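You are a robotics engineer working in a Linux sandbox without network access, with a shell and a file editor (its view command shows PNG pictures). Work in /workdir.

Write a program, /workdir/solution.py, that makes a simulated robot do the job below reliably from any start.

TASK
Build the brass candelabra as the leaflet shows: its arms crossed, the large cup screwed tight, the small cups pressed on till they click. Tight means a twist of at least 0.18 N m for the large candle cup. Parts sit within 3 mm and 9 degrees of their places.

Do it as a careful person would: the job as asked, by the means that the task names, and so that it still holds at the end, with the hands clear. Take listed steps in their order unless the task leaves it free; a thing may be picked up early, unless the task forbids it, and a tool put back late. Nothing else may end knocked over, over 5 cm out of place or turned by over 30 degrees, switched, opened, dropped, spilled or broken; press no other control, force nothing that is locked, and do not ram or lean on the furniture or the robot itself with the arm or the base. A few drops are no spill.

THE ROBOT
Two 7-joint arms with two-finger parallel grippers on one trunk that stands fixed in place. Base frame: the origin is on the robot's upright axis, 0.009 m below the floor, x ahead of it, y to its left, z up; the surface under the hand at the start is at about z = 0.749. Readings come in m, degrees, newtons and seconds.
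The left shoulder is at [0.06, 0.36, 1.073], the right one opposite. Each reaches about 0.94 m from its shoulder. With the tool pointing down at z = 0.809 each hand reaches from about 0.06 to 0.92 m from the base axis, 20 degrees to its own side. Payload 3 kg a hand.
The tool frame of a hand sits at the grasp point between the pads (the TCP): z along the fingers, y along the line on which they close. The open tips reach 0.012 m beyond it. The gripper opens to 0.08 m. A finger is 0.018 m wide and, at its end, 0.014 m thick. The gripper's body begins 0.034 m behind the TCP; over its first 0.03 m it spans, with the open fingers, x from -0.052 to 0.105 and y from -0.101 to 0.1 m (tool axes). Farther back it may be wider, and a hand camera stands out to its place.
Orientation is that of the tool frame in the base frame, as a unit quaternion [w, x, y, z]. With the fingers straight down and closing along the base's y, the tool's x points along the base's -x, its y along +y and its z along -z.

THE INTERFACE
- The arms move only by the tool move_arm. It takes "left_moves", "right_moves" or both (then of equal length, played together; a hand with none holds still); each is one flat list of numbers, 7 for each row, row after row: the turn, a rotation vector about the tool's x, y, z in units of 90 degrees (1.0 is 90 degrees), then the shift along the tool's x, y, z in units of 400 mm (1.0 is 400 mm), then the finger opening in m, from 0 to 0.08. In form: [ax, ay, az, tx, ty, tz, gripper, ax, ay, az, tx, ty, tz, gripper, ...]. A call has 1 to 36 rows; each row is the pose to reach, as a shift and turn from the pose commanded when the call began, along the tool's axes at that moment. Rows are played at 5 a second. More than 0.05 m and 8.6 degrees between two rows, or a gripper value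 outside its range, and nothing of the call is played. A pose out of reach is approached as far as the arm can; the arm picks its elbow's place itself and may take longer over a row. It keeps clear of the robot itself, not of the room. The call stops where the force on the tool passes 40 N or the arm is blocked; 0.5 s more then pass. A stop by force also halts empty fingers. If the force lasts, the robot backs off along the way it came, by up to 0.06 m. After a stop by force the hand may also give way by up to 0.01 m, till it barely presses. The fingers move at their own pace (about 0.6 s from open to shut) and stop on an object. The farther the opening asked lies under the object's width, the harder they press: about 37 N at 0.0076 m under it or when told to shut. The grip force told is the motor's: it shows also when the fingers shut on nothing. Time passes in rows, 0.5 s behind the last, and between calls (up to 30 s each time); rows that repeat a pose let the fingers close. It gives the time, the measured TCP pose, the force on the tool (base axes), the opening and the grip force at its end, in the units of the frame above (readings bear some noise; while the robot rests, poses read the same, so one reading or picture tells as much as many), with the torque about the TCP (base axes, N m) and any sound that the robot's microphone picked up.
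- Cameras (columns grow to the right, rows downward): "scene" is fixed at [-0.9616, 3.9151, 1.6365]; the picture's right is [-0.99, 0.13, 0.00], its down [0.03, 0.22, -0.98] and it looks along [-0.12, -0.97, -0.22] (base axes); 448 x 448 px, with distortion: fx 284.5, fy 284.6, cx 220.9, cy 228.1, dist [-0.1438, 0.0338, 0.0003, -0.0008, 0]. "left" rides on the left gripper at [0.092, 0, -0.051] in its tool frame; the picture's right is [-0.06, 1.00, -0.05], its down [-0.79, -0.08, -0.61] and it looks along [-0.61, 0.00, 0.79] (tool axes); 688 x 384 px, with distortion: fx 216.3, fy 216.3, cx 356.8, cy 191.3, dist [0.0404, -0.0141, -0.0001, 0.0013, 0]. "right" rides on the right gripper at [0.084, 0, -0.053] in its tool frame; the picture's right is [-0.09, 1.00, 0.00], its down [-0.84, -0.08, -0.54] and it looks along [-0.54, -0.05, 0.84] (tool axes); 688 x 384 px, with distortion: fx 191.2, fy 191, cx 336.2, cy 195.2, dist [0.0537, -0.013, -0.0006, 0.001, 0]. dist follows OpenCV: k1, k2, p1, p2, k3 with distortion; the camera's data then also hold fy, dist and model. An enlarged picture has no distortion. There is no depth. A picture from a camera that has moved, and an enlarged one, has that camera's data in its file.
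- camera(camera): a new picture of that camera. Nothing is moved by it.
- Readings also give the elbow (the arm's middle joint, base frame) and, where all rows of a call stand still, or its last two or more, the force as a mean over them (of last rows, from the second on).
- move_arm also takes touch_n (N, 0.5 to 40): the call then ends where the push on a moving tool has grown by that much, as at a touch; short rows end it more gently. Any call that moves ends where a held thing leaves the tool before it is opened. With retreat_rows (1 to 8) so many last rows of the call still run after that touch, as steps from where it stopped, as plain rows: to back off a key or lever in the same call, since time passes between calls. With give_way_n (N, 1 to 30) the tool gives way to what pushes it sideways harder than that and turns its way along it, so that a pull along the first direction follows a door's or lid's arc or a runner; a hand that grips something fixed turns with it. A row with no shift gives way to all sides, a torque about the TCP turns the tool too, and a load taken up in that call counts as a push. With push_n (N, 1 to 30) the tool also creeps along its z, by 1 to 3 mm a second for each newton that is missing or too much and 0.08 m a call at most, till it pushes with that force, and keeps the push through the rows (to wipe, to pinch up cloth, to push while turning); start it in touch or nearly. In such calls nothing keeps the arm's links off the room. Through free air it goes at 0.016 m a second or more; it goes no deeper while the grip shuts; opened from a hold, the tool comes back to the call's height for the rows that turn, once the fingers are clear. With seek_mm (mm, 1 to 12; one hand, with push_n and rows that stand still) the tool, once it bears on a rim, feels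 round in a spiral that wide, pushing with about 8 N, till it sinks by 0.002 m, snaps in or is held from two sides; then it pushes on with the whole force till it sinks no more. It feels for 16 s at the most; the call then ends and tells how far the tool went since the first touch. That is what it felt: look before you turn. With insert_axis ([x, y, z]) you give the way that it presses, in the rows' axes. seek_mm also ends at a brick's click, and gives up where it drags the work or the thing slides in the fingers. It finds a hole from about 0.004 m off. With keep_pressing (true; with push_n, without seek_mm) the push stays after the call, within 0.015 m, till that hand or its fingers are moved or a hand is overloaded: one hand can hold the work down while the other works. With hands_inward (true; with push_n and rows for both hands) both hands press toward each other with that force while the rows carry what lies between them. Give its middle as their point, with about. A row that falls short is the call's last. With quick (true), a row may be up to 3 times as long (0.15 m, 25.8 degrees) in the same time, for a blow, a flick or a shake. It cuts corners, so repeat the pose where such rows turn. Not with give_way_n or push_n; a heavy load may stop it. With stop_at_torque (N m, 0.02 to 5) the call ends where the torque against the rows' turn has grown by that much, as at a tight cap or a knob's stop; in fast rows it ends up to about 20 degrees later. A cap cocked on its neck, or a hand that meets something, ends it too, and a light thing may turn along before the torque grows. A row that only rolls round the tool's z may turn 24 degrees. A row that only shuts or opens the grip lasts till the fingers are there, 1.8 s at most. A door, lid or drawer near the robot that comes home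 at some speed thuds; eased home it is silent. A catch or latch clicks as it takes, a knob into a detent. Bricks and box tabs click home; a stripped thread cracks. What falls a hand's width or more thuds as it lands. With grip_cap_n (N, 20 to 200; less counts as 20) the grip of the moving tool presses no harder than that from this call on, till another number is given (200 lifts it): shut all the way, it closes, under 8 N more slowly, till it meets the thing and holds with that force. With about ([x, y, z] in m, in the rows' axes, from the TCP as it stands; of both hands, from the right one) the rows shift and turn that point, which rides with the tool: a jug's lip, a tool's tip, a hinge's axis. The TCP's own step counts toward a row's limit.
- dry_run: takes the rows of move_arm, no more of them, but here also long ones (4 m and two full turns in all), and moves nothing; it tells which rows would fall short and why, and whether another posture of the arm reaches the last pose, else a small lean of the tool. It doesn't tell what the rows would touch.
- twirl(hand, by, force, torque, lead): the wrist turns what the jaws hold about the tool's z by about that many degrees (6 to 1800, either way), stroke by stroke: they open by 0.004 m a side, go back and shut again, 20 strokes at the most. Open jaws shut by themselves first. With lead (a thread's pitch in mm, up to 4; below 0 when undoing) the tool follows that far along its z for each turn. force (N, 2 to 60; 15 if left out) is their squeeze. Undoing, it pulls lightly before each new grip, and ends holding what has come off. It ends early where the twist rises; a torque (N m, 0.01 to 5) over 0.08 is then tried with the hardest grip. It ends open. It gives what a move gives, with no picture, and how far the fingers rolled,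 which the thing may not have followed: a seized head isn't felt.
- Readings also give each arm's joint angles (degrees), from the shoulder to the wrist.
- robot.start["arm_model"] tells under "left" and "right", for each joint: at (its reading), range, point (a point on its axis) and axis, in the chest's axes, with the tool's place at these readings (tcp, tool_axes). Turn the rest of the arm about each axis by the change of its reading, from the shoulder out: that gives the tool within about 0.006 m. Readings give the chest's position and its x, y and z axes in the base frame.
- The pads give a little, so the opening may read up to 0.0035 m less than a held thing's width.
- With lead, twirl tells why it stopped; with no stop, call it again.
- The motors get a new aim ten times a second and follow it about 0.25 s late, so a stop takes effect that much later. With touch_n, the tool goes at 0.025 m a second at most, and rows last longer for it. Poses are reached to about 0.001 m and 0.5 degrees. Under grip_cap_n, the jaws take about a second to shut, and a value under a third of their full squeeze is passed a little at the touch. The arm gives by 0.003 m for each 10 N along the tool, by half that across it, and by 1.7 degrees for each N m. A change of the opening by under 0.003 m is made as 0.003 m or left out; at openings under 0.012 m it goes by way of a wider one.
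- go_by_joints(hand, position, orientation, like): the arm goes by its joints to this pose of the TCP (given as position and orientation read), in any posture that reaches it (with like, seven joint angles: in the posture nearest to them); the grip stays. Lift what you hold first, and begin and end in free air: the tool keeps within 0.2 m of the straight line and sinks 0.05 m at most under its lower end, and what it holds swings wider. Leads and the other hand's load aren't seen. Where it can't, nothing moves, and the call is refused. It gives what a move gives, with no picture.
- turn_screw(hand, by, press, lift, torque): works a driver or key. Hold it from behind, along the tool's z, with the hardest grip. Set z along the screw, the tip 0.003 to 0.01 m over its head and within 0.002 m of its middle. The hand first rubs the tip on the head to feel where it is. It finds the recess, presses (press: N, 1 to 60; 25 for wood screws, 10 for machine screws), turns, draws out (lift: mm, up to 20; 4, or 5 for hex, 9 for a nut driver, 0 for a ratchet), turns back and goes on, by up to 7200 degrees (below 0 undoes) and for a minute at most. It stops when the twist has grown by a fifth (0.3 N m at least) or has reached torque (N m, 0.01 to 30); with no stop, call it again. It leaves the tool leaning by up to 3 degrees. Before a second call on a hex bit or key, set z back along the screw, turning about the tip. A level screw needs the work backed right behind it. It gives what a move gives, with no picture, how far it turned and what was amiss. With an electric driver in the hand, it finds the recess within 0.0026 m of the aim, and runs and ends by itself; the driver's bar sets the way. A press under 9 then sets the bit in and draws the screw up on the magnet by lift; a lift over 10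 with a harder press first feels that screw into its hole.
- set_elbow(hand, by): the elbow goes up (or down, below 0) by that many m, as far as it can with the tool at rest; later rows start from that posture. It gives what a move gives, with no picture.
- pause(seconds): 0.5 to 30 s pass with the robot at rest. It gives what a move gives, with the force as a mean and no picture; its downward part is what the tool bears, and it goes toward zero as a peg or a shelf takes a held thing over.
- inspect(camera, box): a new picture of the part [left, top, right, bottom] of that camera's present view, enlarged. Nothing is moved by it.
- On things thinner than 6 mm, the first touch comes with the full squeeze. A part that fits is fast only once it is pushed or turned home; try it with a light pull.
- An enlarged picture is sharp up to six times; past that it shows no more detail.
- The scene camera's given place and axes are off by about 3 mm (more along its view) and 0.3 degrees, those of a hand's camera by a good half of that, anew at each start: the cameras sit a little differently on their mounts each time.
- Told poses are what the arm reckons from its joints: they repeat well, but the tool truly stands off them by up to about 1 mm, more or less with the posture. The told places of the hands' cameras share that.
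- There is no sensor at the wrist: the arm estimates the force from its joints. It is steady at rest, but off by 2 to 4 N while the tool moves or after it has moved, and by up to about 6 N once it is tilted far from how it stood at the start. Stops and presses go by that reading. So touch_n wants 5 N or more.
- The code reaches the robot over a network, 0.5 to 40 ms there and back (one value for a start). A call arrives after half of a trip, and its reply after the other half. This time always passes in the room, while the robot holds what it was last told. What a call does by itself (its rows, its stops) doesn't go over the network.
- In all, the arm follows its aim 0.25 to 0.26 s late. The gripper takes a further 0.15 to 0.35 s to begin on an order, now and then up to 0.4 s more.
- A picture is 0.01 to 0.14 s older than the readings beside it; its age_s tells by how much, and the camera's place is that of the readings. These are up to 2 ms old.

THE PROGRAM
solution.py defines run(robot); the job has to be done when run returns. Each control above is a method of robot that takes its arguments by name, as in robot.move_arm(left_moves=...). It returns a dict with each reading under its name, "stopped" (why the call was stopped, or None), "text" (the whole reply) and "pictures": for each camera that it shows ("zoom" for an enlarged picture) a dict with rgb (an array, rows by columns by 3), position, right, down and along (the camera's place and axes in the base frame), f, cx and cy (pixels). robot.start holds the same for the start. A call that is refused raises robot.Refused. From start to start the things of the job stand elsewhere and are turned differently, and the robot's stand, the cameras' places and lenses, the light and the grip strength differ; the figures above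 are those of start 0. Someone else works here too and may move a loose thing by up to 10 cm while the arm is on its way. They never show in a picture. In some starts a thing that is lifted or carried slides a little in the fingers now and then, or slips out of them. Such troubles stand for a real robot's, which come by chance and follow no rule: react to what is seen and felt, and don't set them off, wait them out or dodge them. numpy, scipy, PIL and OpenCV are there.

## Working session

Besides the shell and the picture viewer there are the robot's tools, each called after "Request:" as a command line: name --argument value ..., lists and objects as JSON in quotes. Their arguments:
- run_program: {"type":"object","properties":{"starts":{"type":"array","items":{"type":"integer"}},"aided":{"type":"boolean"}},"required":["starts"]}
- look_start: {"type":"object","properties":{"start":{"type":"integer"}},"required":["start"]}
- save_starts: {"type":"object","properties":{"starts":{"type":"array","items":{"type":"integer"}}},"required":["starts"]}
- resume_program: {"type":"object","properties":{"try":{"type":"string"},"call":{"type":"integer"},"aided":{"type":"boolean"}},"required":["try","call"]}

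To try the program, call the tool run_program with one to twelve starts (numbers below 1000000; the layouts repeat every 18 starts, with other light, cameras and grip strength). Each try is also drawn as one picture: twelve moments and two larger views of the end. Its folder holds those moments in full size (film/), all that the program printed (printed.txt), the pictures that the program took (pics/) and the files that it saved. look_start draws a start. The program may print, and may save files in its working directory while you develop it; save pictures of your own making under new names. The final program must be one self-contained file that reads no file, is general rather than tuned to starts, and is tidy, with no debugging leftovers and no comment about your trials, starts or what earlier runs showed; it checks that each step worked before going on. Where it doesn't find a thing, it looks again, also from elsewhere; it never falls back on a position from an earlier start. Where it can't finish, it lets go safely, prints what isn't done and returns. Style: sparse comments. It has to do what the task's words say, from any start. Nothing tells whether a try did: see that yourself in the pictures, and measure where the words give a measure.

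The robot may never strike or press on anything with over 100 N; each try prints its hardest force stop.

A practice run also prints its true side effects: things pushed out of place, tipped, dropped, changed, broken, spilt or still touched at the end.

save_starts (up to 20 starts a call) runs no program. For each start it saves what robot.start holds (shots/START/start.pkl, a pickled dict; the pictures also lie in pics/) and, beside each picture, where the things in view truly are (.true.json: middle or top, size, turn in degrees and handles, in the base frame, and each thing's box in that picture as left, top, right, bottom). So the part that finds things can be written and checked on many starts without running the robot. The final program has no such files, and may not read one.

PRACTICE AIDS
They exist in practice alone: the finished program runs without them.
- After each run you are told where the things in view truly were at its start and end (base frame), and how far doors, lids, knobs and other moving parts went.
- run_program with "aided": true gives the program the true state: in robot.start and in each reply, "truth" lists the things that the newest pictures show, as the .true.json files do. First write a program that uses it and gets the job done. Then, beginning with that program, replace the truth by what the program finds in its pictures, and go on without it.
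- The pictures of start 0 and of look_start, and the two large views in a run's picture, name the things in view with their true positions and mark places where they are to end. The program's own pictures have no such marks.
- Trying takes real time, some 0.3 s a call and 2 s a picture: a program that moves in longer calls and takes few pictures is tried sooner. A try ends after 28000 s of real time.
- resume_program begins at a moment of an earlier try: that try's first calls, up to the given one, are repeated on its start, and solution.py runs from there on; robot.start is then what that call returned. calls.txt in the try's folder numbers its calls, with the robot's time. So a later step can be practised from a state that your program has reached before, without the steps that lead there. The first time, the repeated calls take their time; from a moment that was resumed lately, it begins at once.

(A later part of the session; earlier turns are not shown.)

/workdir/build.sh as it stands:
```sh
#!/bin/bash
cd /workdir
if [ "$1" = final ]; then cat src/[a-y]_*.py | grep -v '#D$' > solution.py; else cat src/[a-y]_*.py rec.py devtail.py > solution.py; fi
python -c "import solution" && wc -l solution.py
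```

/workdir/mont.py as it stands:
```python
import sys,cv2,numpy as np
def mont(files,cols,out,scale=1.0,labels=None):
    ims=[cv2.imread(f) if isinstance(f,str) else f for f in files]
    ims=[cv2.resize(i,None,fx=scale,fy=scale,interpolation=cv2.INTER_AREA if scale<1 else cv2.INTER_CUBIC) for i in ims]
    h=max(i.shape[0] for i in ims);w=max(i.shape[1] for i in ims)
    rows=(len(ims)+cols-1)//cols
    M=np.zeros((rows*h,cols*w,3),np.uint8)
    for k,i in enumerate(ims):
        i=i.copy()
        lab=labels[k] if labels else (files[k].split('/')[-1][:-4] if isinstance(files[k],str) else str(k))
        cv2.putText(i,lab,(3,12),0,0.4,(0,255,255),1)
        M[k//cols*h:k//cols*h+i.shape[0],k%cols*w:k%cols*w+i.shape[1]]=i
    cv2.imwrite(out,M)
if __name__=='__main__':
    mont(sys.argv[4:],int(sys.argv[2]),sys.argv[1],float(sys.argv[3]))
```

```bash
cd /workdir && cat src/d_bench.py src/e_plans.py
```

```text
# ---------------------------------------------------------------- the table and what is on it

CELL = 0.005
PLAN = np.stack(np.meshgrid(np.arange(0.1, 1.35, CELL), np.arange(-0.95, 0.95, CELL), indexing="ij"), -1)
RESTS = {TALL: (0, 98, 180), BALL: (0, 90), SPOOL: (0, 90), PAN: (0, 180), LARGE: (0, 89, 180), SMALL: (0, 89, 180),
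         LONG: (0, 76, 158), SHORT: (0, 76, 158)}
LEAFLET_HEIGHT, LEAFLET_SLOPE = 0.3, 1.5


def largest_patch(mask):
    count, labels, stats, _ = cv2.connectedComponentsWithStats(mask.astype(np.uint8))
    return labels == 1 + stats[1:, cv2.CC_STAT_AREA].argmax() if count > 1 else mask > 0


class Bench:
    def __init__(self):
        self.z, self.scale = 0.745, 0.001
        self.foot, self.loose, self.fitted = None, [], []
        self.mat = np.zeros(PLAN.shape[:2], bool)
        self.borders, self.leaflet = None, np.zeros((0, 3))

    def cells(self, height=0.0):
        return np.dstack([PLAN, np.full(PLAN.shape[:2], self.z + height)])

    def on_foot(self, body):
        return body.carried(self.foot.p, self.foot.R)

    def built(self):
        return [self.foot, *map(self.on_foot, self.fitted)] if self.foot else []

    def all_of(self, shape):
        return [part for part in self.loose if part.shape is shape]

    def inset(self, points):
        """How far the points lie inside the table's edges."""
        return (self.borders[:, 3] - points @ self.borders[:, :3].T).min(-1)

    def resting(self, shape, spot, yaw=0.0, tilt=0.0):
        body = Body(shape, np.zeros(3), turn_z(yaw) @ turn_x(tilt), self.scale)
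        return body.moved(np.r_[spot[:2] - body.centre[:2], self.z - body.lowest])

    def note_mat(self, shot):
        pixels = shot.camera.project(self.cells())
        self.mat |= largest_patch(grow(grow(shot.open_at(pixels) & (sample(shot.unlike, pixels) < 0.6), -1), 1))

    def find_disc(self, shots):
        """Where the shots best show a disc of the foot's size with mat around it."""
        total, count = np.zeros((2, *self.mat.shape), np.float32)
        for shot in shots:
            pixels = shot.camera.project(self.cells(0.006))
            total += shot.open_at(pixels) * (sample(shot.unlike, pixels) > 1)
            count += shot.open_at(pixels)
        radius = CELL * np.hypot(*np.mgrid[-17:18, -17:18])
        inner, outer = radius < 0.052, (radius > 0.068) & (radius < 0.085)
        match = cv2.filter2D((total + 0.01) / (count + 0.01), -1, inner / inner.sum() - outer / outer.sum())
        match = cv2.GaussianBlur(match, (0, 0), 1.0)
        return self.cells().reshape(-1, 3)[match.argmax()]

    def map_out(self):
        """Finds the table's edges, and the leaflet as the one large patch on it that never shows the mat."""
        patch = PLAN[largest_patch(grow(self.mat, -4))].astype(np.float32)
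        yaw = wrap(cv2.minAreaRect(patch * 1000)[2], 90)
        normals = np.array([turn_z(yaw + 90 * k)[:, 0] for k in range(4)])
        self.borders = np.c_[normals, np.percentile(patch @ normals[:, :2].T, 99.7, axis=0) + 4 * CELL]
        cells = self.cells()
        covered = ~self.mat & (self.inset(cells) > 0) & (np.linalg.norm(cells - self.foot.p, axis=-1) > 0.07)
        core = largest_patch(grow(covered, -8))
        if not core.any():
            return
        ground = cells[covered & (grow(core, 12) > 0)]
        centre = cells[core]
        facing = max((turn_z(angle)[:, 0] for angle in range(-40, 41)),
                     key=lambda way: (centre @ way < (centre @ way).min() + 0.012).sum())
        heights = np.minimum(LEAFLET_SLOPE * (ground @ facing - (centre @ facing).min() + 9.5 * CELL), LEAFLET_HEIGHT)
        solid = np.concatenate([ground[heights >= h] + h * UP for h in np.arange(0, LEAFLET_HEIGHT, 0.012)])
        solid = np.unique(np.round(solid / 0.012), axis=0) * 0.012
        self.leaflet = solid[cKDTree(solid).query_ball_point(solid, 0.013, return_length=True) < 7]

    def obstacles(self, others, without=None, built=None):
        bodies = [body for body in self.loose if body is not without] + (built or self.built())
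        points = [body.world(body.shape.skin) for body in bodies] + [hand.skin() for hand in others]
        wall = np.array([1, 0, 0, 0.95]) if self.borders is None else self.borders[0]
        return Obstacles(np.concatenate(points + [self.leaflet]), self.z, wall)

    def screen(self, camera, bodies):
        """The pixels that these bodies or the leaflet cover."""
        mask = camera.draw([camera.project(self.leaflet)] if len(self.leaflet) else [])
        for body in bodies:
            camera.outline(body, mask)
        return mask

    def is_gone(self, shot, body):
        pixels = shot.camera.project(body.world(0.7 * body.shape.skin + 0.15 * body.shape.height * UP)
                                     if body.shape not in ARMS else body.world(body.shape.skin))
        seen = shot.open_at(pixels)
        return seen.mean() > 0.5 and (sample(shot.unlike, pixels[seen]) > 0.7).mean() < 0.5

    def strangers(self, shot, known):
        """The outlines, on the table, of things in the picture that are none of the known ones."""
        camera = shot.camera
        places = camera.on_level(camera.grid(), self.z + 0.015)
        pixel = (places - camera.p) @ camera.R[:, 2] / camera.focus[0]
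        steep = np.linalg.norm(places - camera.p, axis=-1) < 1.8 * (camera.p[2] - self.z)
        usable = steep & (shot.hidden == 0) & camera.shows(camera.grid())
        per_mm = 0.001 / np.median(pixel[usable]) if usable.any() else 1
        odd = (shot.unlike > 1) & usable & (self.inset(places) > 0.018)
        odd &= grow(self.screen(camera, known), 4 * per_mm) == 0
        count, labels = cv2.connectedComponents(grow(odd, 4 * per_mm))
        found = []
        for label in range(1, count):
            blob = odd & (labels == label)
            if (pixel[blob & shot.brassy] ** 2).sum() > 1.5e-4 and usable[labels == label].all():
                found.append(places[blob])
        return sorted(found, key=len, reverse=True)

    def guesses(self, outline):
        spot = outline.mean(0)
        way = np.linalg.svd(outline - spot, full_matrices=False)[2][0]
        length = np.ptp(outline @ way)
        for shape, tilt in ((shape, tilt) for shape in RESTS for tilt in RESTS[shape]):
            if shape not in ARMS:
                yaws = range(0, 360, 15) if 0 < tilt < 180 else [0]
            else:
                yaws = heading(way) + np.arange(0, 360 if tilt else 180, 3) if length > 0.12 else []
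                yaws = [yaw for yaw in yaws if abs(wrap(yaw - heading(way), 180)) < 20]
            yield from (self.resting(shape, spot, yaw, tilt) for yaw in yaws)

    def recognise(self, shot, outline, known):
        """The parts that the thing with this outline may be, the likeliest first."""
        spot, pixel, band = outline.mean(0), 0.001, 3
        view = shot.camera.facing(spot, np.linalg.norm(outline - spot, axis=1).max() + 0.03, pixel)
        source = shot.camera.project(view.p + view.rays(view.grid()))
        clear = shot.open_at(source) & (self.screen(view, known) == 0)
        filled = np.where(clear, np.clip(2 * sample(shot.unlike, source) - 1.3, 0, 1), 0.25).astype(np.float32)
        ranked = []
        for body in self.guesses(outline):
            mask = view.outline(body)
            rim = grow(mask, band) - mask
            left, top, width, height = cv2.boundingRect(rim)
            inner = mask - 0.7 * grow(mask, -band)
            template = (inner / inner.sum() - rim / rim.sum())[top:top + height, left:left + width]
            _, match, _, at = cv2.minMaxLoc(cv2.matchTemplate(filled, template.astype(np.float32), cv2.TM_CCORR))
            centre = view.on_level(view.project(body.centre) + at - (left, top), body.centre[2])
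            if np.linalg.norm(outline[:, :2] - centre[:2], axis=1).min() < 0.02:
                ranked.append((match + 0.2 * (body.shape in ARMS), body.moved(centre - body.centre)))
        found = []
        for match, body in sorted(ranked, key=lambda entry: -entry[0]):
            if match > 0.5 and len(found) < 8 and not any(body.resembles(other) for other in found):
                found.append(locate([shot], body, (2, 2, 0), body.shape.play(body.tilt), 3))
                found[-1].score += 0.5 * (min(match, 1) - 1)
        return sorted(found, key=lambda body: -body.score)


# ---------------------------------------------------------------- choosing grasps and places

PAD = 0.003
FINGER_ROOM = 0.014
HOVER = 0.09
YAWS = range(0, 360, 15)
TILTS = (-35, -30, -20, -10, 0, 10, 20, 30, 45, 52, 60)
# Where the pads hold a part, and its width there.
HOLDS = {TALL: (55, 26), BALL: (14, 36), SPOOL: (21, 26), LONG: (11.5, 24), SHORT: (11.5, 24), PAN: (12, 52),
         LARGE: (29, 30), SMALL: (22, 26)}
FALLEN_HOLDS = {**HOLDS, TALL: (24, 36), PAN: (-6, 22), LONG: (28, 40), SHORT: (28, 40)}
RIGHTS_ITSELF = {TALL: 12, BALL: 25, SPOOL: 22, LONG: 20, SHORT: 20, PAN: 92, LARGE: 16, SMALL: 16}


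@functools.cache
def lowest_tcp(tilt):
    """The least height of the TCP over the table at this tilt."""
    points = np.concatenate([corners(*box) for box in hand_boxes(WIDE)])
    return 0.002 - (points @ attitude(0, tilt).T)[:, 2].min()


def tilt_costs(shape):
    """A slanted hold lets the rod pass the palm, so that the lowest parts need not fall far."""
    if shape in (TALL, BALL):
        return {45: 0, 30: 0.6, 0: 1.8, 10: 2, -10: 2, 20: 2, -20: 2.1, -30: 2.3}
    if shape is SMALL:
        return {0: 0, 10: 1, -10: 1, 20: 2.5, -20: 2.5, 30: 4}
    return {0: 0, 10: 0.4, -10: 0.4, 20: 0.8, -20: 0.9, 30: 1.3, -30: 1.6, 45: 2}


def post_under(seat):
    """The rod or peg that a part at this seat is put on, and the height of its top over the seat."""
    if seat.shape is SMALL:
        return Body(SAUCER, seat.on_axis(-CUP_SEAT), seat.R, seat.scale), PEG - CUP_SEAT
    height = STACK[seat.shape]
    return Body(rod_shape(max(height, 150)), seat.on_axis(-height), seat.R, seat.scale), TIP - height


def release_height(seat, load):
    """How far over its seat (mm) the load has to be let go, before the post's top meets the gripper."""
    top = post_under(seat)[1]
    lengths = np.arange(0, top + 2, 2.0)
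    gaps = box_distance(load.world(np.outer(lengths, UP)), hand_boxes(WIDE)[:-4]).min(1)
    return top - lengths[(gaps < 0.008).argmax() - 1] if (gaps < 0.008).any() else 0.0


class Grasp:
    def __init__(self, hand, part, yaw, tilt, end=0):
        self.hand, self.part, self.yaw, self.tilt = hand, part, yaw, tilt
        height, width = (HOLDS if part.tilt < 10 else FALLEN_HOLDS)[part.shape]
        self.point, self.width = (end * ARMS.get(part.shape, 0), 0, height), width * part.scale
        self.opening = self.width + FINGER_ROOM

    def pose(self, back=0.0):
        R = attitude(heading(self.part.R[:, 0]) + self.yaw, self.tilt)
        p = self.part.world(self.point) - PAD * R[:, 2]
        return np.r_[p[:2], max(p[2], self.part.lowest + lowest_tcp(self.tilt))] - back * R[:, 2], R

    @property
    def load(self):
        return self.part.seen_from(*self.pose())

    def fits(self):
        return box_distance(self.load.world(self.part.shape.skin), hand_boxes(self.opening)).min() > 0.002


def grasp_families(hand, part, tilt):
    """Lists of grasps; those of one list hold the part alike."""
    if 10 < part.tilt < 170:
        families = [[Grasp(hand, part, yaw, tilt, end)] for yaw in (90, 270) for end in (1, -1)[:1 + (part.shape in ARMS)]]
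    else:
        families = [[Grasp(hand, part, yaw, tilt) for yaw in ((0, 180) if part.shape in ARMS else YAWS)]]
    return [family for family in families if family[0].fits()]


def cheapest(options):
    return min(options, key=lambda option: option[0], default=(np.inf, None))


class Planner:
    """Its choices are pairs of a cost and what was chosen; an infinite cost means that there is no way."""

    def __init__(self, bench, hands):
        self.bench, self.hands = bench, hands

    def obstacles(self, hand, without=None, built=None):
        return self.bench.obstacles([other for other in self.hands if other is not hand], without, built)

    @staticmethod
    def rate(hand, poses, obstacles, opening, ways_out=()):
        """The cost of each pose, together with those that lie (up, back) from it."""
        costs = np.zeros(len(poses))
        for up, back in ((0, 0), *ways_out):
            left = np.flatnonzero(np.isfinite(costs))
            if len(left):
                joints, strain = hand.linkage.inverse([(p + up * UP - back * R[:, 2], R)
                                                       for p, R in (poses[i] for i in left)])
                gaps = np.zeros(len(left))
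                gaps[strain < np.inf] = hand.clearance(joints[strain < np.inf], obstacles, opening)
                tight = np.where(gaps > 0, 2 * np.clip(1 - gaps / 0.02, 0, 1) ** 2, np.inf)
                costs[left] = np.maximum(costs[left], strain + tight)
        return costs

    def best_grasp(self, family, built=None):
        hand, part, opening = family[0].hand, family[0].part, family[0].opening
        costs = self.rate(hand, [grasp.pose() for grasp in family], self.obstacles(hand, part, built), opening,
                          ((0, HOVER), (0, HOVER / 2), (0.03, 0)))
        return cheapest(zip(costs, family))

    def best_mounting(self, hand, tilt, seat, built=None):
        """The tool's axes for putting a part, held at this tilt, on its seat."""
        grasp = Grasp(hand, self.bench.resting(seat.shape, seat.p), 0, tilt)
        load, (_, top) = grasp.load, post_under(seat)
        height = release_height(seat, load)
        frames = [attitude(heading(seat.R[:, 0]) + yaw, tilt) for yaw in ((0, 180) if seat.shape in ARMS else YAWS)]
        built = [body for body in built or self.bench.built() if body.shape is not FOOT]
        obstacles = self.obstacles(hand, built=built + [self.bench.foot.with_shape(DISC)])
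        costs = self.rate(hand, [(seat.on_axis(height) - R @ load.p, R) for R in frames], obstacles, grasp.opening,
                          (((top - height + 15) * seat.scale, 0), (0, 0.06)))
        return cheapest(zip(costs, frames))

    def direct(self, parts, seat):
        """A grasp on one of the parts and the tool's axes at the seat."""
        best = np.inf, None
        for tilt, extra in tilt_costs(seat.shape).items():
            for hand in self.hands if extra < best[0] else ():
                cost, R = self.best_mounting(hand, tilt, seat)
                for part in parts:
                    if part.tilt < 10 and extra + cost < best[0]:
                        more, grasp = cheapest(map(self.best_grasp, grasp_families(hand, part, tilt)))
                        best = cheapest([best, (extra + cost + more, (grasp, R))])
        return best

    def free_spots(self, hand, part, takers):
        """A few roomy places for the part that this hand and one of the takers reach well."""
        bench, spots = self.bench, self.bench.cells()[::4, ::4].reshape(-1, 3)
        size = part.shape.radius * part.scale

        def stretch(arm):
            distance = np.linalg.norm((spots - arm.linkage.shoulder)[:, :2], axis=1)
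            return 30 * np.clip(np.abs(distance - 0.57) - 0.13, 0, None)

        room = self.obstacles(hand, part).tree.query(spots + 0.015 * UP)[0] - size
        costs = (stretch(hand) + np.min([stretch(taker) for taker in takers], 0) + 15 * np.clip(0.1 - room, 0, None)
                 + 25 * np.clip(0.21 + size - np.linalg.norm(spots - bench.foot.p, axis=1), 0, None)
                 + 20 * np.clip(0.08 + size - bench.inset(spots), 0, None) + np.linalg.norm(spots - part.p, axis=1))
        costs[(room < 0.025) | (bench.inset(spots) < 0.04 + size)] = np.inf
        for _ in range(3):
            cost, spot = costs.min(), spots[costs.argmin()]
            costs[np.linalg.norm(spots - spot, axis=1) < 0.12] = np.inf
            yield cost, spot

    def best_setting(self, hand, load, spots, obstacles):
        """A pose that sets the load on one of the spots, as nearly upright as can be."""
        shape, best, choices = load.shape, (np.inf, None), []
        for tilt in TILTS:
            body = load.carried(np.zeros(3), attitude(0, tilt))
            rest = 0 if body.tilt < RIGHTS_ITSELF[shape] else min(RESTS[shape], key=lambda r: abs(r - body.tilt))
            fall, off = max(0, lowest_tcp(tilt) + body.lowest), abs(body.tilt - rest) / RIGHTS_ITSELF[shape]
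            if fall < 0.009 and off < 1:
                choices.append((rest / 12 + 1.5 * off ** 2 + 200 * fall + abs(tilt) / 200, tilt, fall - body.lowest))
        for (extra, tilt, height), (more, spot) in itertools.product(sorted(choices), spots):
            if extra + more < best[0]:
                frames = [attitude(yaw, tilt) for yaw in YAWS]
                poses = [(spot - R @ load.centre * [1, 1, 0] + height * UP, R) for R in frames]
                costs = self.rate(hand, poses, obstacles, 0.06, ((0.04, 0), (0, 0.06)))
                best = cheapest([best, *zip(costs + extra + more, poses)])
        return best

    def indirect(self, parts, takers):
        """A grasp on one of the parts and a pose that sets it down where one of the takers gets at it."""
        best = np.inf, None
        for part, hand in itertools.product(parts, self.hands):
            spots, obstacles = list(self.free_spots(hand, part, takers)), self.obstacles(hand, part)
            for tilt in sorted(TILTS, key=abs, reverse=part.tilt > 10):
                for family in grasp_families(hand, part, tilt) if spots[0][0] + 0.2 < best[0] else ():
                    cost, grasp = self.best_grasp(family)
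                    if cost + spots[0][0] < best[0]:
                        more, pose = self.best_setting(hand, grasp.load, spots, obstacles)
                        best = cheapest([best, (cost + more, (grasp, pose))])
        return best

    def takers(self, seat):
        costs = {hand: min(extra + self.best_mounting(hand, tilt, seat)[0]
                           for tilt, extra in tilt_costs(seat.shape).items()) for hand in self.hands}
        return [hand for hand in self.hands if costs[hand] <= min(costs.values()) + 1]

    def seats(self):
        """Where the parts belong, in the foot's frame and the leaflet's order; the long arm points the handier way."""
        bench, layouts = self.bench, []
        for yaw in (0, 90):
            stack = {shape: Body(shape, height * bench.scale * UP, turn_z(yaw + 90 * (shape is SHORT)), bench.scale)
                     for shape, height in STACK.items()}
            cups = [Body(SMALL, stack[arm].world((end * ARMS[arm], 0, CUP_SEAT)), stack[arm].R, bench.scale)
                    for arm in (SHORT, LONG) for end in (1, -1)]
            built, cost = [bench.on_foot(seat) for seat in stack.values()], 0
            for seat in map(bench.on_foot, cups):
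                cost += min(8, *(extra + self.best_mounting(hand, tilt, seat, built)[0]
                                 for hand in self.hands for tilt, extra in tilt_costs(SMALL).items() if tilt >= 0))
            ends = np.array([bench.on_foot(seat).p[:2] for seat in cups[2:]])
            cost += sum(np.clip(2 - np.linalg.norm(ends - part.p[:2], axis=1).min() / 0.06, 0, 1) for part in bench.loose)
            layouts.append((cost, [*stack.values(), *cups]))
        return cheapest(layouts)[1]

    def viewpoint(self, hand, point, distance, yaw=None, tilt=0):
        """A pose from which the hand sees the point, near the yaw and tilt that are wished."""
        angles = list(itertools.product(YAWS, (-25, -12, 0, 15, 30)))
        poses = [(point - distance * R[:, 2], R) for R in itertools.starmap(attitude, angles)]
        wishes = [abs(t - tilt) / 15 + (0 if yaw is None else abs(wrap(y - yaw)) / 25) for y, t in angles]
        return cheapest(zip(self.rate(hand, poses, self.obstacles(hand), WIDE) + wishes, poses))

    def sightings(self, hand, post, R):
        """Two places near the post from which the camera sees it past the load."""
        tip, obstacles, options = post.on_axis(post.shape.height), self.obstacles(hand), []
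        shifts = np.concatenate([ring(radius, gap, 10) for radius in (0.025, 0.045) for gap in (0.016, 0.035)])
        places = tip + shifts - R @ hand.load.p
        joints, strain = hand.linkage.inverse([(p, R) for p in places])
        usable = (strain < np.inf) & (hand.clearance(joints, obstacles, hand.opening, hand.load) > 0.004)
        for p, shift in zip(places[usable], shifts[usable]):
            camera = hand.lens.carried(p, R)
            hidden = grow(camera.outline(hand.load.carried(p, R), camera.fingers((p, R), hand.opening)), 3)
            pixels = camera.project(post.world(post.shape.skin))
            seen = camera.shows(pixels, 8) & (sample(hidden, pixels) == 0)
            options.append((5 * norm(shift) - 2 * seen.mean(), p, unit(camera.p - tip)))
        pairs = itertools.combinations(options, 2)
        return cheapest((a[0] + b[0] - 4 * min(norm(a[2] - b[2]), 0.33), (a[1], b[1])) for a, b in pairs)[1]
```

```bash
cd /workdir && cat src/f_work.py; cat rec.py devtail.py dv.py
```

```text
# ---------------------------------------------------------------- the work

LOOKOUTS = (((0.58, 0.38), (0.58, 0.1)), ((0.45, 0.22), (0.7, 0.2), (0.5, -0.08), (0.6, 0.55)))
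GOOD_FIT = 0.42
TOUCH = 6.0
TIGHT, PITCH = 0.3, 1.25
TRIES = 9


def chosen(option, what):
    if not np.isfinite(option[0]):
        raise Trouble(f"no arm can {what}")
    return option[1]


class Scout:
    """Finds the things on the table."""

    def __init__(self, bench, hands, planner):
        self.bench, self.hands, self.planner = bench, hands, planner
        self.mat_tones, self.doubts = {}, []

    def travel(self, hand, p, R):
        for other in self.hands:
            if other is not hand and norm(other.p - other.park[0]) > 0.02:
                other.travel(*other.park, self.planner.obstacles(other))
        hand.travel(p, R, self.planner.obstacles(hand))

    def on_mat(self, hand, shot):
        cells = self.bench.cells()[::2, ::2].reshape(-1, 3)
        table = np.abs(cells[:, :2] - (0.65, 0)).max(1) < 0.3 if self.bench.borders is None else self.bench.inset(cells) > 0
        self.mat_tones.setdefault(hand, shot.tell_from_mat(cells[table], self.mat_tones.get(hand)))
        return shot

    def lookouts(self, places, hands):
        for hand, (x, y) in itertools.product(hands, places):
            if hand.grip < WIDE:
                hand.set_grip(WIDE)
            self.travel(hand, np.array([x, hand.side * y, self.bench.z + 0.455]), attitude(0, 25))
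            yield hand

    def find_foot(self):
        """Finds the foot roughly, and maps the table on the way."""
        bench, shots = self.bench, []
        for places in LOOKOUTS:
            shots += [self.on_mat(hand, hand.photo()) for hand in self.lookouts(places, self.hands)]
            disc = fit_size(shots, Body(DISC, bench.find_disc(shots), np.eye(3), bench.scale), 20)
            dbg('disc', disc.p, disc.scale, disc.score)  #D
            if disc.score > GOOD_FIT:
                return disc, shots
        raise Trouble("the foot is not to be seen")

    def study_foot(self, hand):
        """Measures the foot from five sides, and with it how the hand's camera sits."""
        bench, foot, views = self.bench, self.bench.foot, []
        outward, hand.eye_error = heading(foot.p - hand.linkage.shoulder), np.zeros(6)
        for yaw, tilt, distance in ((0, 30, 0.05), (0, -25, 0.05), (90, 0, 0.1), (-30, 0, 0.05), (-150, 15, 0.05)):
            option = self.planner.viewpoint(hand, foot.on_axis(TIP), distance, outward + hand.side * yaw, tilt)
            self.travel(hand, *chosen(option, "look at the rod"))
            views.append((hand.zoom(foot.world(DISC.hull), 0.012), hand.zoom(foot.world(rod_shape(165).hull), 0.014)))
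        bench.foot, hand.eye_error = calibrate(foot, *zip(*views))
        bench.z, bench.scale = bench.foot.p[2], bench.foot.scale
        dbg('foot', hand.name, bench.foot.p, heading(bench.foot.R[:, 0]), bench.scale * 1e3, hand.eye_error * [1e3, 1e3, 1e3, 1, 1, 1])  #D
        return bench.foot

    def get_bearings(self):
        bench = self.bench
        disc, shots = self.find_foot()
        bench.foot, bench.z = disc.with_shape(FOOT), disc.p[2]
        for shot in shots:
            bench.note_mat(shot)
        bench.map_out()
        first, second = map(self.study_foot, self.hands[::-1])
        spin = wrap(heading(first.R[:, 0]) - heading(second.R[:, 0]), 90) / 2
        bench.foot = second.moved((first.p - second.p) / 2, spin * UP, (first.scale / second.scale - 1) / 2)
        bench.z, bench.scale = bench.foot.p[2], bench.foot.scale

    def look(self, hand):
        """Brings the list of loose parts up to date with what the hand sees from where it is."""
        bench, shot = self.bench, self.on_mat(hand, hand.photo())
        unhidden = shot.behind(*bench.built())
        bench.loose = [part for part in bench.loose if not bench.is_gone(unhidden, part)]
        for outline in bench.strangers(shot, bench.built() + bench.loose)[:14]:
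            close = self.on_mat(hand, hand.zoom(outline, 0.02))
            found = bench.recognise(close, outline, bench.built() + bench.loose)
            dbg('  see', outline.mean(0), [(f.shape.name, round(f.tilt), round(f.score, 2)) for f in found[:2]])  #D
            if found and found[0].score > max([GOOD_FIT] + [other.score + 0.06 for other in found[1:]]):
                bench.loose.append(found[0])
            else:
                self.doubts.append(outline.mean(0))

    def look_closer(self):
        """Gives hands that stand over the things that could not be made out."""
        seen, doubts, self.doubts = [], self.doubts, []
        for spot in doubts:
            if all(norm((spot - place)[:2]) > 0.03 for place in seen + [part.centre for part in self.bench.loose]):
                seen.append(spot)
                outward = heading(spot - self.bench.foot.p)
                cost, (hand, pose) = cheapest((cost, (hand, pose)) for hand in self.hands for cost, pose in
                                              [self.planner.viewpoint(hand, spot, 0.2, outward + 180, 15)])
                if np.isfinite(cost) and len(seen) < 8:
                    self.travel(hand, *pose)
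                    yield hand

    def survey(self, wanted):
        """Looks round, from more and more places, till all of the wanted shapes are found."""
        bench, self.doubts = self.bench, []
        hands = sorted(self.hands, key=lambda hand: -norm(hand.p - hand.park[0]))
        for places in LOOKOUTS:
            for hand in itertools.chain(self.lookouts(places[::-1], hands), self.look_closer()):
                self.look(hand)
                if all(len(bench.all_of(shape)) >= wanted.count(shape) for shape in wanted):
                    return
            bench.loose = [part for part in bench.loose if len(bench.all_of(part.shape)) <= wanted.count(part.shape)]


class Builder:
    def __init__(self, robot):
        self.link, self.bench = Link(robot), Bench()
        self.hands = [Hand(name, self.link) for name in HANDS]
        self.planner = Planner(self.bench, self.hands)
        self.scout = Scout(self.bench, self.hands, self.planner)
        self.travel, self.seats, self.tight = self.scout.travel, [], False

    def missing(self):
        return [*STACK, *[SMALL] * 4][len(self.bench.fitted):]

    def pick(self, grasp):
        bench, hand, shape, shots = self.bench, grasp.hand, grasp.part.shape, []
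        dbg('pick', shape.name, hand.name, grasp.part.centre, round(grasp.part.tilt), 'yaw', grasp.yaw, 'tilt', grasp.tilt)  #D
        hand.set_grip(grasp.opening)
        self.travel(hand, *grasp.pose(HOVER))
        self.scout.look(hand)
        sticks_up = grasp.load.world(shape.skin)
        near = 0.02 - sticks_up[np.abs(sticks_up[:, 0]) < 0.02, 2].min()
        for back, reach, rise in ((min(near, 0.05), 9, 0), (0.0, 4, 1.2)):
            if grasp.part not in bench.loose:
                raise Trouble(f"the {shape.name} is no longer where it was")
            bench.loose.remove(grasp.part)
            shots.append(hand.zoom(grasp.part.world(shape.hull), 0.001 * reach + 0.003))
            old = grasp.part  #D
            grasp.part = locate(shots, grasp.part, (reach / 3, reach / 3, rise), shape.play(grasp.part.tilt), reach)
            alone = locate(shots[-1:], grasp.part, (0.3, 0.3, 0), reach=1)
            dbg('   fit', (grasp.part.p - old.p) * 1e3, grasp.part.score, alone.score)  #D
            if alone.score < GOOD_FIT:
                raise Trouble(f"the {shape.name} is not as it seemed")
            bench.loose.append(grasp.part)
            if hand.move(*grasp.pose(back), 0.015 if back else 0.005, touch_n=None if back else 8)["stopped"]:
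                raise Trouble(f"the hand met something by the {shape.name}")
        hand.settle(*grasp.pose(), 0.0005)
        hand.set_grip(0)
        bench.loose.remove(grasp.part)
        dbg('   grip', hand.opening, grasp.width, (hand.p - grasp.pose()[0]) * 1e3)  #D
        if not -0.008 < hand.opening - grasp.width < 0.003:
            hand.set_grip(grasp.opening)
            raise Trouble(f"the fingers missed the {shape.name}")
        load = grasp.part.seen_from(hand.p, hand.R)
        hand.load = load.moved((0, -load.world(grasp.point)[1], 0))
        self.study_load(hand)  #D
        hand.move(hand.p + 0.03 * UP, step=0.008)

    @staticmethod
    def study_load(hand):
        """Measures how the load sits in the fingers."""
        tool, load = (hand.p, hand.R), hand.load
        shot = hand.zoom(load.carried(*tool).world(load.shape.hull[np.abs(load.shape.hull[:, 0]) < 60]), 0.01)
        best = None
        for slide, pivot in ((0, 0), (0.006, 0), (0, 14), (0, -14), (0.012, 0), (0.006, 14), (0.006, -14)):
            guess = load.moved(-slide * UP @ tool[1], (0, pivot, 0), pivot=PAD * UP).carried(*tool)
            found = locate([shot], guess, (2, 0.7, 2), (1, 4, load.shape in ARMS), 5, tool[0], tool[1])
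            best = found if best is None or found.score > best.score + 0.03 else best
            if best.score > 0.55:
                break
        new = best.seen_from(*tool)  #D
        dbg('   load', (new.centre - load.centre) * 1e3, turn_vector(new.R @ load.R.T), best.score, slide, pivot)  #D
        if best.score > 0.35:
            hand.load = best.seen_from(*tool)

    def set_down(self, hand, p, R):
        bench = self.bench
        self.travel(hand, p + 0.04 * UP, R)
        self.study_load(hand)
        tilt = np.degrees(np.arcsin(R[2, 0]))
        rest = bench.z - hand.load.carried(np.zeros(3), R).lowest
        floor = max(rest - 0.003, bench.z + lowest_tcp(tilt) - 0.001)
        hand.move(np.r_[p[:2], floor + 0.009], R, 0.005, touch_n=TOUCH)
        reply = hand.move(np.r_[p[:2], floor], R, 0.001, touch_n=TOUCH)
        dbg('   set', round(tilt), (hand.p[2] - rest) * 1e3, bool(reply["stopped"]), hand.reading("contact_force"))  #D
        body = hand.load.carried(hand.p, hand.R)
        hand.let_go()
        hand.move(hand.p - 0.06 * R[:, 2] + 0.003 * UP, step=0.01)
        rests = [0] if body.tilt < RIGHTS_ITSELF[body.shape] else RESTS[body.shape]
        rest = min(rests, key=lambda rest: abs(rest - body.tilt))
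        bench.loose.append(bench.resting(body.shape, body.centre if rest else body.p, heading(body.R[:, 0]), rest))

    def shift(self, parts, seat):
        """Moves one of the parts to an open place, upright if it can; or else the neighbour that is in its way."""
        takers = self.planner.takers(seat)
        option = self.planner.indirect(parts, takers)
        neighbours = sorted(self.bench.loose, key=lambda other: norm(other.centre - parts[0].centre))
        for other in neighbours[1:4]:
            if not np.isfinite(option[0]):
                option = self.planner.indirect([other], takers)
        grasp, pose = chosen(option, f"get at the {seat.shape.name}")
        dbg('shift', option[0], pose[0])  #D
        self.pick(grasp)
        self.set_down(grasp.hand, *pose)

    def sight(self, hand, seat, R):
        """The seat, as the loaded hand sees it from two places close by."""
        (post, _), shots = post_under(seat), []
        places = self.planner.sightings(hand, post, R)
        if places is None:
            raise Trouble(f"the {post.shape.name} can't be seen past the {seat.shape.name}")
        self.travel(hand, places[0], R)
        for p in places:
            hand.settle(p, R, 0.005)
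            shots.append(hand.zoom(post.world(post.shape.hull), 0.01).behind(hand.load.carried(hand.p, hand.R)))
        found = max((locate(shots, post, (reach / 3, reach / 3, 1), reach=reach) for reach in (3, 10)),
                    key=lambda body: body.score)
        dbg('   sight', (found.p - post.p) * 1e3, found.score)  #D
        if found.score < GOOD_FIT:
            raise Trouble(f"the {post.shape.name} is not where it was")
        return seat.moved(found.p - post.p)

    @staticmethod
    def thread_on(hand, seat):
        """Lowers the load over its rod or peg, feeling round where it catches."""
        load, top, scale = hand.load, post_under(seat)[1], seat.scale
        held = hand.R @ load.R
        if load.carried(hand.p, hand.R).tilt > 14:
            raise Trouble(f"the {seat.shape.name} has turned in the fingers")
        spin = wrap(heading(seat.R[:, 0]) - heading(held[:, 0]), 180) if seat.shape in ARMS else 0
        R = turn_z(spin) @ turn(np.degrees(np.cross(held[:, 2], UP))) @ hand.R
        blind = seat.shape in (LARGE, SMALL)
        goal = top - 9 if blind else max(release_height(seat, load), 1)
        enough = top - 4 if blind else goal + 2.5
        catches = [top] if blind else [top, top - TIP + SHOULDER]
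        sideways = np.array([np.cross(R[:, 1], UP), R[:, 1]])
        offsets = [(0, 0), *(point[:2] for radius in (0.7, 1.4, 2.1) for point in ring(radius, 0, 8)[[0, 4, 2, 6, 1, 5, 3, 7]])]
        start = top + 3
        for count, offset in enumerate(offsets):
            frame = turn_z((0, 2.5, -2.5)[(count + 3) // 8 % 3] * (seat.shape in ARMS)) @ R
            base = seat.p + 0.001 * np.array(offset) @ sideways - frame @ load.p
            hand.settle(base + start * scale * UP, frame, 0.0002)
            heights = [start]
            while heights[-1] > goal:
                careful = any(-3 < heights[-1] - catch < 6 for catch in catches + [0]) or blind
                heights.append(max(goal, heights[-1] - (1.5 if careful else 5)))
            for first in range(1, len(heights), 36):
                drops = np.array(heights[first:first + 36]) - heights[first - 1]
                if hand.play(np.c_[np.zeros((len(drops), 3)), np.outer(drops * scale, UP) @ frame / 0.4], touch_n=TOUCH)["stopped"]:
                    break
            height = (hand.p - base)[2] / scale
            dbg('   thread', count, 'height', height, 'top', top, 'goal', goal, (hand.p - base)[:2] * 1e3, hand.reading("contact_force"))  #D
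            if height < enough:
                return
            start = min(top + 3, height + 3)
            hand.move(hand.p + (start - height) * scale * UP)
        hand.move(hand.p + (top + 20 - start) * scale * UP, step=0.005)
        raise Trouble(f"the {seat.shape.name} does not go on")

    @staticmethod
    def press(hand):
        down = unit(-UP @ hand.R * [0.5, 0.5, 1]).tolist()
        for force in (14, 19, 23, 27, 30):
            reply = hand.play(np.zeros((5, 6)), push_n=force, insert_axis=down)
            dbg('   press', force, hand.p, hand.reading("contact_force"))  #D
            if any(sound in line for line in reply["text"].splitlines() if "heard" in line for sound in ("snap", "click")):
                return True
        return False

    def seen_at(self, hand, seat):
        """The part as the hand sees it at or near its seat."""
        shot = hand.zoom(seat.world(seat.shape.hull), 0.008)
        if seat.shape not in (LARGE, SMALL):
            shot = shot.behind(self.bench.foot.with_shape(rod_shape(STACK[seat.shape] + min(seat.shape.height, HUB if seat.shape in ARMS else 99))))
        found = locate([shot], seat, (0.6, 0.6, 2.5), (1, 1, 2.5 * (seat.shape in ARMS)), 6)
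        dbg('   seen', (found.centre - seat.centre) * 1e3, turn_vector(found.R @ seat.R.T), found.score)  #D
        return found

    def mount(self, place):
        """One step toward having a part at this place on the foot; tells whether it is there now."""
        bench, seat = self.bench, self.bench.on_foot(place)
        if not bench.all_of(seat.shape):
            self.scout.survey(self.missing())
        parts = bench.all_of(seat.shape)
        if not parts:
            raise Trouble(f"no {seat.shape.name} is to be found")
        cost, plan = self.planner.direct(parts, seat)
        dbg('MOUNT', seat.shape.name, cost)  #D
        if not np.isfinite(cost):
            self.shift(parts, seat)
            return False
        grasp, R = plan
        hand = grasp.hand
        self.pick(grasp)
        seat = self.sight(hand, seat, R)
        self.study_load(hand)
        self.thread_on(hand, seat)
        if seat.shape is SMALL and not self.press(hand):
            dbg('NO SNAP')  #D
        hand.let_go()
        hand.move(hand.p - 0.06 * hand.R[:, 2], step=0.012)
        found = self.seen_at(hand, seat)
        bench.fitted.append(place)
        return True

    def tighten(self):
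        seat = self.bench.on_foot(self.bench.fitted[-1])
        options = []
        for hand in self.hands:
            R = attitude(heading(seat.p - hand.linkage.shoulder) - hand.side * 42)
            poses = [(seat.on_axis(37), R)]
            options.append((self.planner.rate(hand, poses, self.planner.obstacles(hand), 0.06, [(0.07, 0)])[0], (hand, R)))
        hand, R = chosen(cheapest(options), "turn the large cup")
        hand.set_grip(0.05)
        shots, cup = [], seat.moved(0.005 * UP)
        for rise in (0.07, 0.025):
            self.travel(hand, seat.on_axis(37) + rise * UP, R)
            shots.append(hand.zoom(cup.world(LARGE.hull), 0.008))
        cup = locate(shots, cup, (1, 1, 3), (2, 2, 0), 6)
        dbg('cup', (cup.p - seat.p) * 1e3, cup.tilt, cup.score)  #D
        hand.move(cup.on_axis(32), R, 0.005, touch_n=8)
        hand.settle(cup.on_axis(32), R)
        for _ in range(5):
            reply = self.link.call("twirl", hand=hand.name, by=900, torque=TIGHT, lead=PITCH)
            dbg('twirl', (hand.p - seat.on_axis(32)) * 1e3, reply["stopped"])  #D
            if reply["stopped"]:
                break
        hand.set_grip(0.05)
        hand.move(hand.p + 0.04 * UP, step=0.01)
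        found = self.seen_at(hand, seat)
        self.tight = True
        return True

    def make_room(self):
        """Moves the parts away that the finished candelabra would leave hard to get at."""
        built = [self.bench.foot, *map(self.bench.on_foot, self.seats)]
        for part in list(self.bench.loose):
            if part.shape is not LONG and norm((part.centre - self.bench.foot.p)[:2]) < 0.25:
                tilts = tilt_costs(part.shape) if part.tilt < 10 else TILTS
                families = (family for tilt in tilts for hand in self.hands for family in grasp_families(hand, part, tilt))
                if not any(self.planner.best_grasp(family, built)[0] < 1.5 for family in families):
                    self.shift([part], next(seat for seat in built if seat.shape is part.shape))
                    return False
        return True

    def recover(self):
        for hand in self.hands:
            if hand.load is not None:
                part = hand.load.carried(hand.p, hand.R)
                spots = list(self.planner.free_spots(hand, part, [hand]))
                option = self.planner.best_setting(hand, hand.load, spots, self.planner.obstacles(hand))
                self.set_down(hand, *chosen(option, f"set the {part.shape.name} down"))
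            elif hand.p[2] < self.bench.z + 0.07:
                hand.move(hand.p - 0.06 * hand.R[:, 2], step=0.01)

    def persist(self, step, *arguments):
        reason = "it took too many steps"
        for _ in range(TRIES):
            try:
                self.recover()
                if step(*arguments):
                    return
            except Trouble as trouble:
                reason = str(trouble)
                dbg('TROUBLE', reason)  #D
        raise Trouble(reason)

    def build(self):
        for hand in self.hands:
            hand.move(np.r_[hand.p[:2], max(hand.p[2], self.bench.z + 0.39)], step=0.04)
            hand.swing(*hand.park, hand.park_joints)
        self.scout.get_bearings()
        self.scout.survey(self.missing())
        self.seats = self.planner.seats()
        for place in self.seats:
            if place.shape is LONG:
                self.persist(self.make_room)
            self.persist(self.mount, place)
            if place.shape is LARGE:
                self.persist(self.tighten)

    def finish(self):
        for hand in self.hands:
            self.travel(hand, *hand.park)


def run(robot):
    builder = Builder(robot)
    try:
        builder.build()
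    except Trouble as trouble:
        print(f"Not finished, as {trouble}. Not fitted: {', '.join(shape.name for shape in builder.missing())}.")
    builder.finish()

import pickle as _pk, time as _tm
class _Rec:
    def __init__(s,r):
        s.tag=None; s.r=r; s.start=r.start; s.Refused=r.Refused; s.log=[('start',{},s.strip(r.start))]; s.tag=None
    def strip(s,d):
        d=dict(d); d['pictures']={k:{a:b for a,b in v.items() if a!='rgb'} for k,v in d.get('pictures',{}).items()}; d['tag']=getattr(s,'tag',None); return d
    def __getattr__(s,n):
        def f(**kw):
            try: r=getattr(s.r,n)(**kw)
            except s.Refused as e: s.log.append((n,kw,{'refused':str(e)})); raise
            s.log.append((n,kw,s.strip(r))); return r
        return f
    def save(s): _pk.dump(s.log,open('log.pkl','wb'))
KIND={'foot':FOOT,'tall':TALL,'ball':BALL,'long':LONG,'spool':SPOOL,'short c':SHORT,'pan':PAN,'large':LARGE,'small':SMALL}
def body_of(t,S):
    ks=[k for k in KIND if k in t['name']]
    if not ks: return None
    sh=KIND[ks[0]]; R=turn_z(t['yaw'])@turn_x(t['tilt'])
    return Body(sh,np.array(t['centre'])-R[:,2]*sh.height/2*S,R,S)

import traceback as _tb
np.set_printoptions(precision=4,suppress=True,linewidth=200)
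_ROB=[None]; _OUT=[]
def _f(a):
    if isinstance(a,(float,np.floating)): return '%.4g'%a
    if isinstance(a,np.ndarray): return '['+' '.join('%.4f'%v if np.abs(a).max()<1.5 and np.abs(a).max()>0.7 and len(a)==3 and a[2]>0.7 else '%.2f'%v for v in a)+']'
    return str(a)
def dbg(*a):
    t=[l[2]['time'] for l in _ROB[0].log[-8:] if 'time' in l[2]]
    _OUT.append('%d %.0f '%(len(_ROB[0].log)-1,t[-1] if t else 0)+' '.join(map(_f,a)))
_run=run
def run(robot):
    robot=_ROB[0]=_Rec(robot); t=_tm.process_time()
    try: _run(robot)
    except Exception: _OUT.append(_tb.format_exc()); print('CRASH',_OUT[-1][-300:])
    finally:
        for i,(n,kw,r) in enumerate(robot.log):
            odd=[l[:110] for l in r.get('text','').split('\n') if any(w in l for w in('heard','leant','slid','slip','left the'))]+([r['refused']] if 'refused' in r else [])
            if odd: _OUT.append(f'{i} {n} {odd}')
        open('dbg.txt','w').write('\n'.join(_OUT)+'\ncpu %.0f\n'%(_tm.process_time()-t)); robot.save()
        print([l for l in _OUT if 'TROUBLE' in l or 'NO SNAP' in l][:8])
import glob,pickle,time,sys
_src=''.join(open(f).read() for f in sorted(glob.glob('/workdir/src/[a-y]_*.py')))
open('/tmp/all.py','w').write(_src)
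exec(compile(_src,'/tmp/all.py','exec'))
from mont import mont
np.set_printoptions(precision=4,suppress=True,linewidth=170)
def cam_of(p):
    R=np.array([p['right'],p['down'],p['along']]).T; u,_,v=np.linalg.svd(R)
    return Camera(np.array(p['position']),u@v,(p['f'],p.get('fy',p['f'])),(p['cx'],p['cy']),p['rgb'].shape[1::-1],np.array(p['dist'],float) if 'dist' in p else None)
def overlay(shot,bodies,cam=None,n=300,half=None,P=None):
    cam=cam or shot.camera
    b=bodies[0]; half=half or 1.25*b.scale*np.hypot(b.shape.radius,b.shape.height/2)
    v=cam.facing(b.centre if P is None else P,half,2*half/n)
    im=np.clip(255*(sample(shot.image,cam.project(v.p+v.rays(v.grid())))/255)**0.75,0,255).astype(np.uint8)[...,::-1].copy()
    for b in bodies:
        pts,_=b.shape.edges(b.local(cam.p),half*50)
        for u,w in np.round(v.project(b.world(pts))).astype(int):
            if 0<=u<im.shape[1] and 0<=w<im.shape[0]: im[w,u]=(255,0,255)
    return im[::-1,::-1][:n,:n].copy()
import json
def pic_of(f):
    p=json.load(open(f[:-4]+'.json')); p['rgb']=cv2.imread(f)[...,::-1].copy(); return p
KIND={'foot':FOOT,'tall':TALL,'ball':BALL,'long':LONG,'spool':SPOOL,'short c':SHORT,'pan':PAN,'large':LARGE,'small':SMALL}
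def truth_of(k):
    T={}
    for f in glob.glob(f'/workdir/shots/{k}/pics/*.true.json'):
        j=json.load(open(f))
        for t in (j if isinstance(j,list) else j.get('things',j.get('truth'))): T[t['name'],tuple(t['centre'])]=t
    return list(T.values())
def body_of(t,S):
    ks=[k for k in KIND if k in t['name']]
    if not ks: return None
    sh=KIND[ks[0]]; R=turn_z(t['yaw'])@turn_x(t['tilt'])
    return Body(sh,np.array(t['centre'])-R[:,2]*sh.height/2*S,R,S)
def hands_of(k):
    class R_: start=pickle.load(open(f'/workdir/shots/{k}/start.pkl','rb'))
    link=Link(R_); return [Hand(h,link) for h in HANDS]
def read_log(d):
    log=pickle.load(open(d+'/log.pkl','rb')); files=[f for f in sorted(glob.glob(d+'/pics/*.png'),key=lambda f:int(f.split('/')[-1].split('_')[0])) if '/000_' not in f]; i=0
    for n,kw,r in log:
        for c,p in r.get('pictures',{}).items():
            if n=='start': p['file']=f'{d}/pics/000_{c}.png'
            else: p['file']=files[i] if i<len(files) else None; i+=1
    return log
def shots_of(d):
    st={}
    for n,kw,r in read_log(d):
        st.update(r)
        if n in('camera','inspect') and 'pictures' in r:
            p=list(r['pictures'].values())[0]; p['rgb']=cv2.imread(p['file'])[...,::-1]; h=kw['camera']
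            yield h,r,Shot(p['rgb'],camera_of(p),(np.array(st[h+'_position']),Rotation.from_quat(np.roll(st[h+'_orientation'],-1)).as_matrix()),st[h+'_opening'])
def _f(a):
    if isinstance(a,(float,np.floating)): return '%.4g'%a
    if isinstance(a,np.ndarray): return str(a.round(3))
    return str(a)
def dbg(*a): print(*map(_f,a))
```

```bash
cd /workdir && ./build.sh; cat mont.py; ls runs
```

```text
1661 solution.py
import sys,cv2,numpy as np
def mont(files,cols,out,scale=1.0,labels=None):
    ims=[cv2.imread(f) if isinstance(f,str) else f for f in files]
    ims=[cv2.resize(i,None,fx=scale,fy=scale,interpolation=cv2.INTER_AREA if scale<1 else cv2.INTER_CUBIC) for i in ims]
    h=max(i.shape[0] for i in ims);w=max(i.shape[1] for i in ims)
    rows=(len(ims)+cols-1)//cols
    M=np.zeros((rows*h,cols*w,3),np.uint8)
    for k,i in enumerate(ims):
        i=i.copy()
        lab=labels[k] if labels else (files[k].split('/')[-1][:-4] if isinstance(files[k],str) else str(k))
        cv2.putText(i,lab,(3,12),0,0.4,(0,255,255),1)
        M[k//cols*h:k//cols*h+i.shape[0],k%cols*w:k%cols*w+i.shape[1]]=i
    cv2.imwrite(out,M)
if __name__=='__main__':
    mont(sys.argv[4:],int(sys.argv[2]),sys.argv[1],float(sys.argv[3]))
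002_start0
003_start0
004_start1
004_start2
004_start3
004_start4
004_start5
004_start6
005_start0
006_start0
007_start12
008_start12
009_start12
010_start0
010_start12
010_start3
010_start6
011_start15
011_start2
011_start6
011_start9
```

Request:
run_program --starts '[3]' --aided true

```text
start 3: the program ran to its end; ended at 433 s after 352 calls; force stops 0; side effects: none; picture: runs/012_start3/film.png
truly, at the start (base frame, m): tall stem piece middle [0.577, 0.439, 0.779], turned -152.0 degrees; copper-banded stem ball middle [0.601, -0.056, 0.761], turned 121.0 degrees; long candelabra arm middle [0.656, 0.362, 0.767], turned -165.0 degrees; short stem spool middle [0.594, 0.071, 0.763], turned 130.0 degrees; short candelabra arm middle [0.648, -0.193, 0.767], turned 92.0 degrees; drip pan middle [0.807, 0.275, 0.756], turned -96.0 degrees; large candle cup middle [0.525, 0.109, 0.764], turned -82.0 degrees; small candle cup middle [0.647, 0.525, 0.764], turned -107.0 degrees; small candle cup middle [0.71, 0.304, 0.764], turned -64.0 degrees; small candle cup middle [0.57, -0.108, 0.764], turned 76.0 degrees; small candle cup middle [0.724, -0.142, 0.764], turned 143.0 degrees
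truly, at the end (base frame, m): tall stem piece middle [0.713, 0.157, 0.812], turned 109.0 degrees; large candle cup middle [0.496, 0.067, 0.764], turned 148.0 degrees; small candle cup middle [0.71, 0.304, 0.764], turned -64.0 degrees; small candle cup middle [0.57, -0.108, 0.764], turned 76.0 degrees; small candle cup middle [0.724, -0.142, 0.764], turned 143.0 degrees
Not finished, as the large cup is not as it seemed. Not fitted: large cup, small cup, small cup, small cup, small cup.
['229 277 TROUBLE the large cup is not as it seemed', '247 300 TROUBLE the large cup is not as it seemed', '256 312 TROUBLE the large cup is not as it seemed', '284 342 TROUBLE there is no clear way for the arm', '292 353 TROUBLE the large cup is not as it seemed', '301 365 TROUBLE the large cup is not as it seemed', '330 402 TROUBLE the large cup is not as it seemed', '339 414 TROUBLE the large cup is not as it seemed']
```

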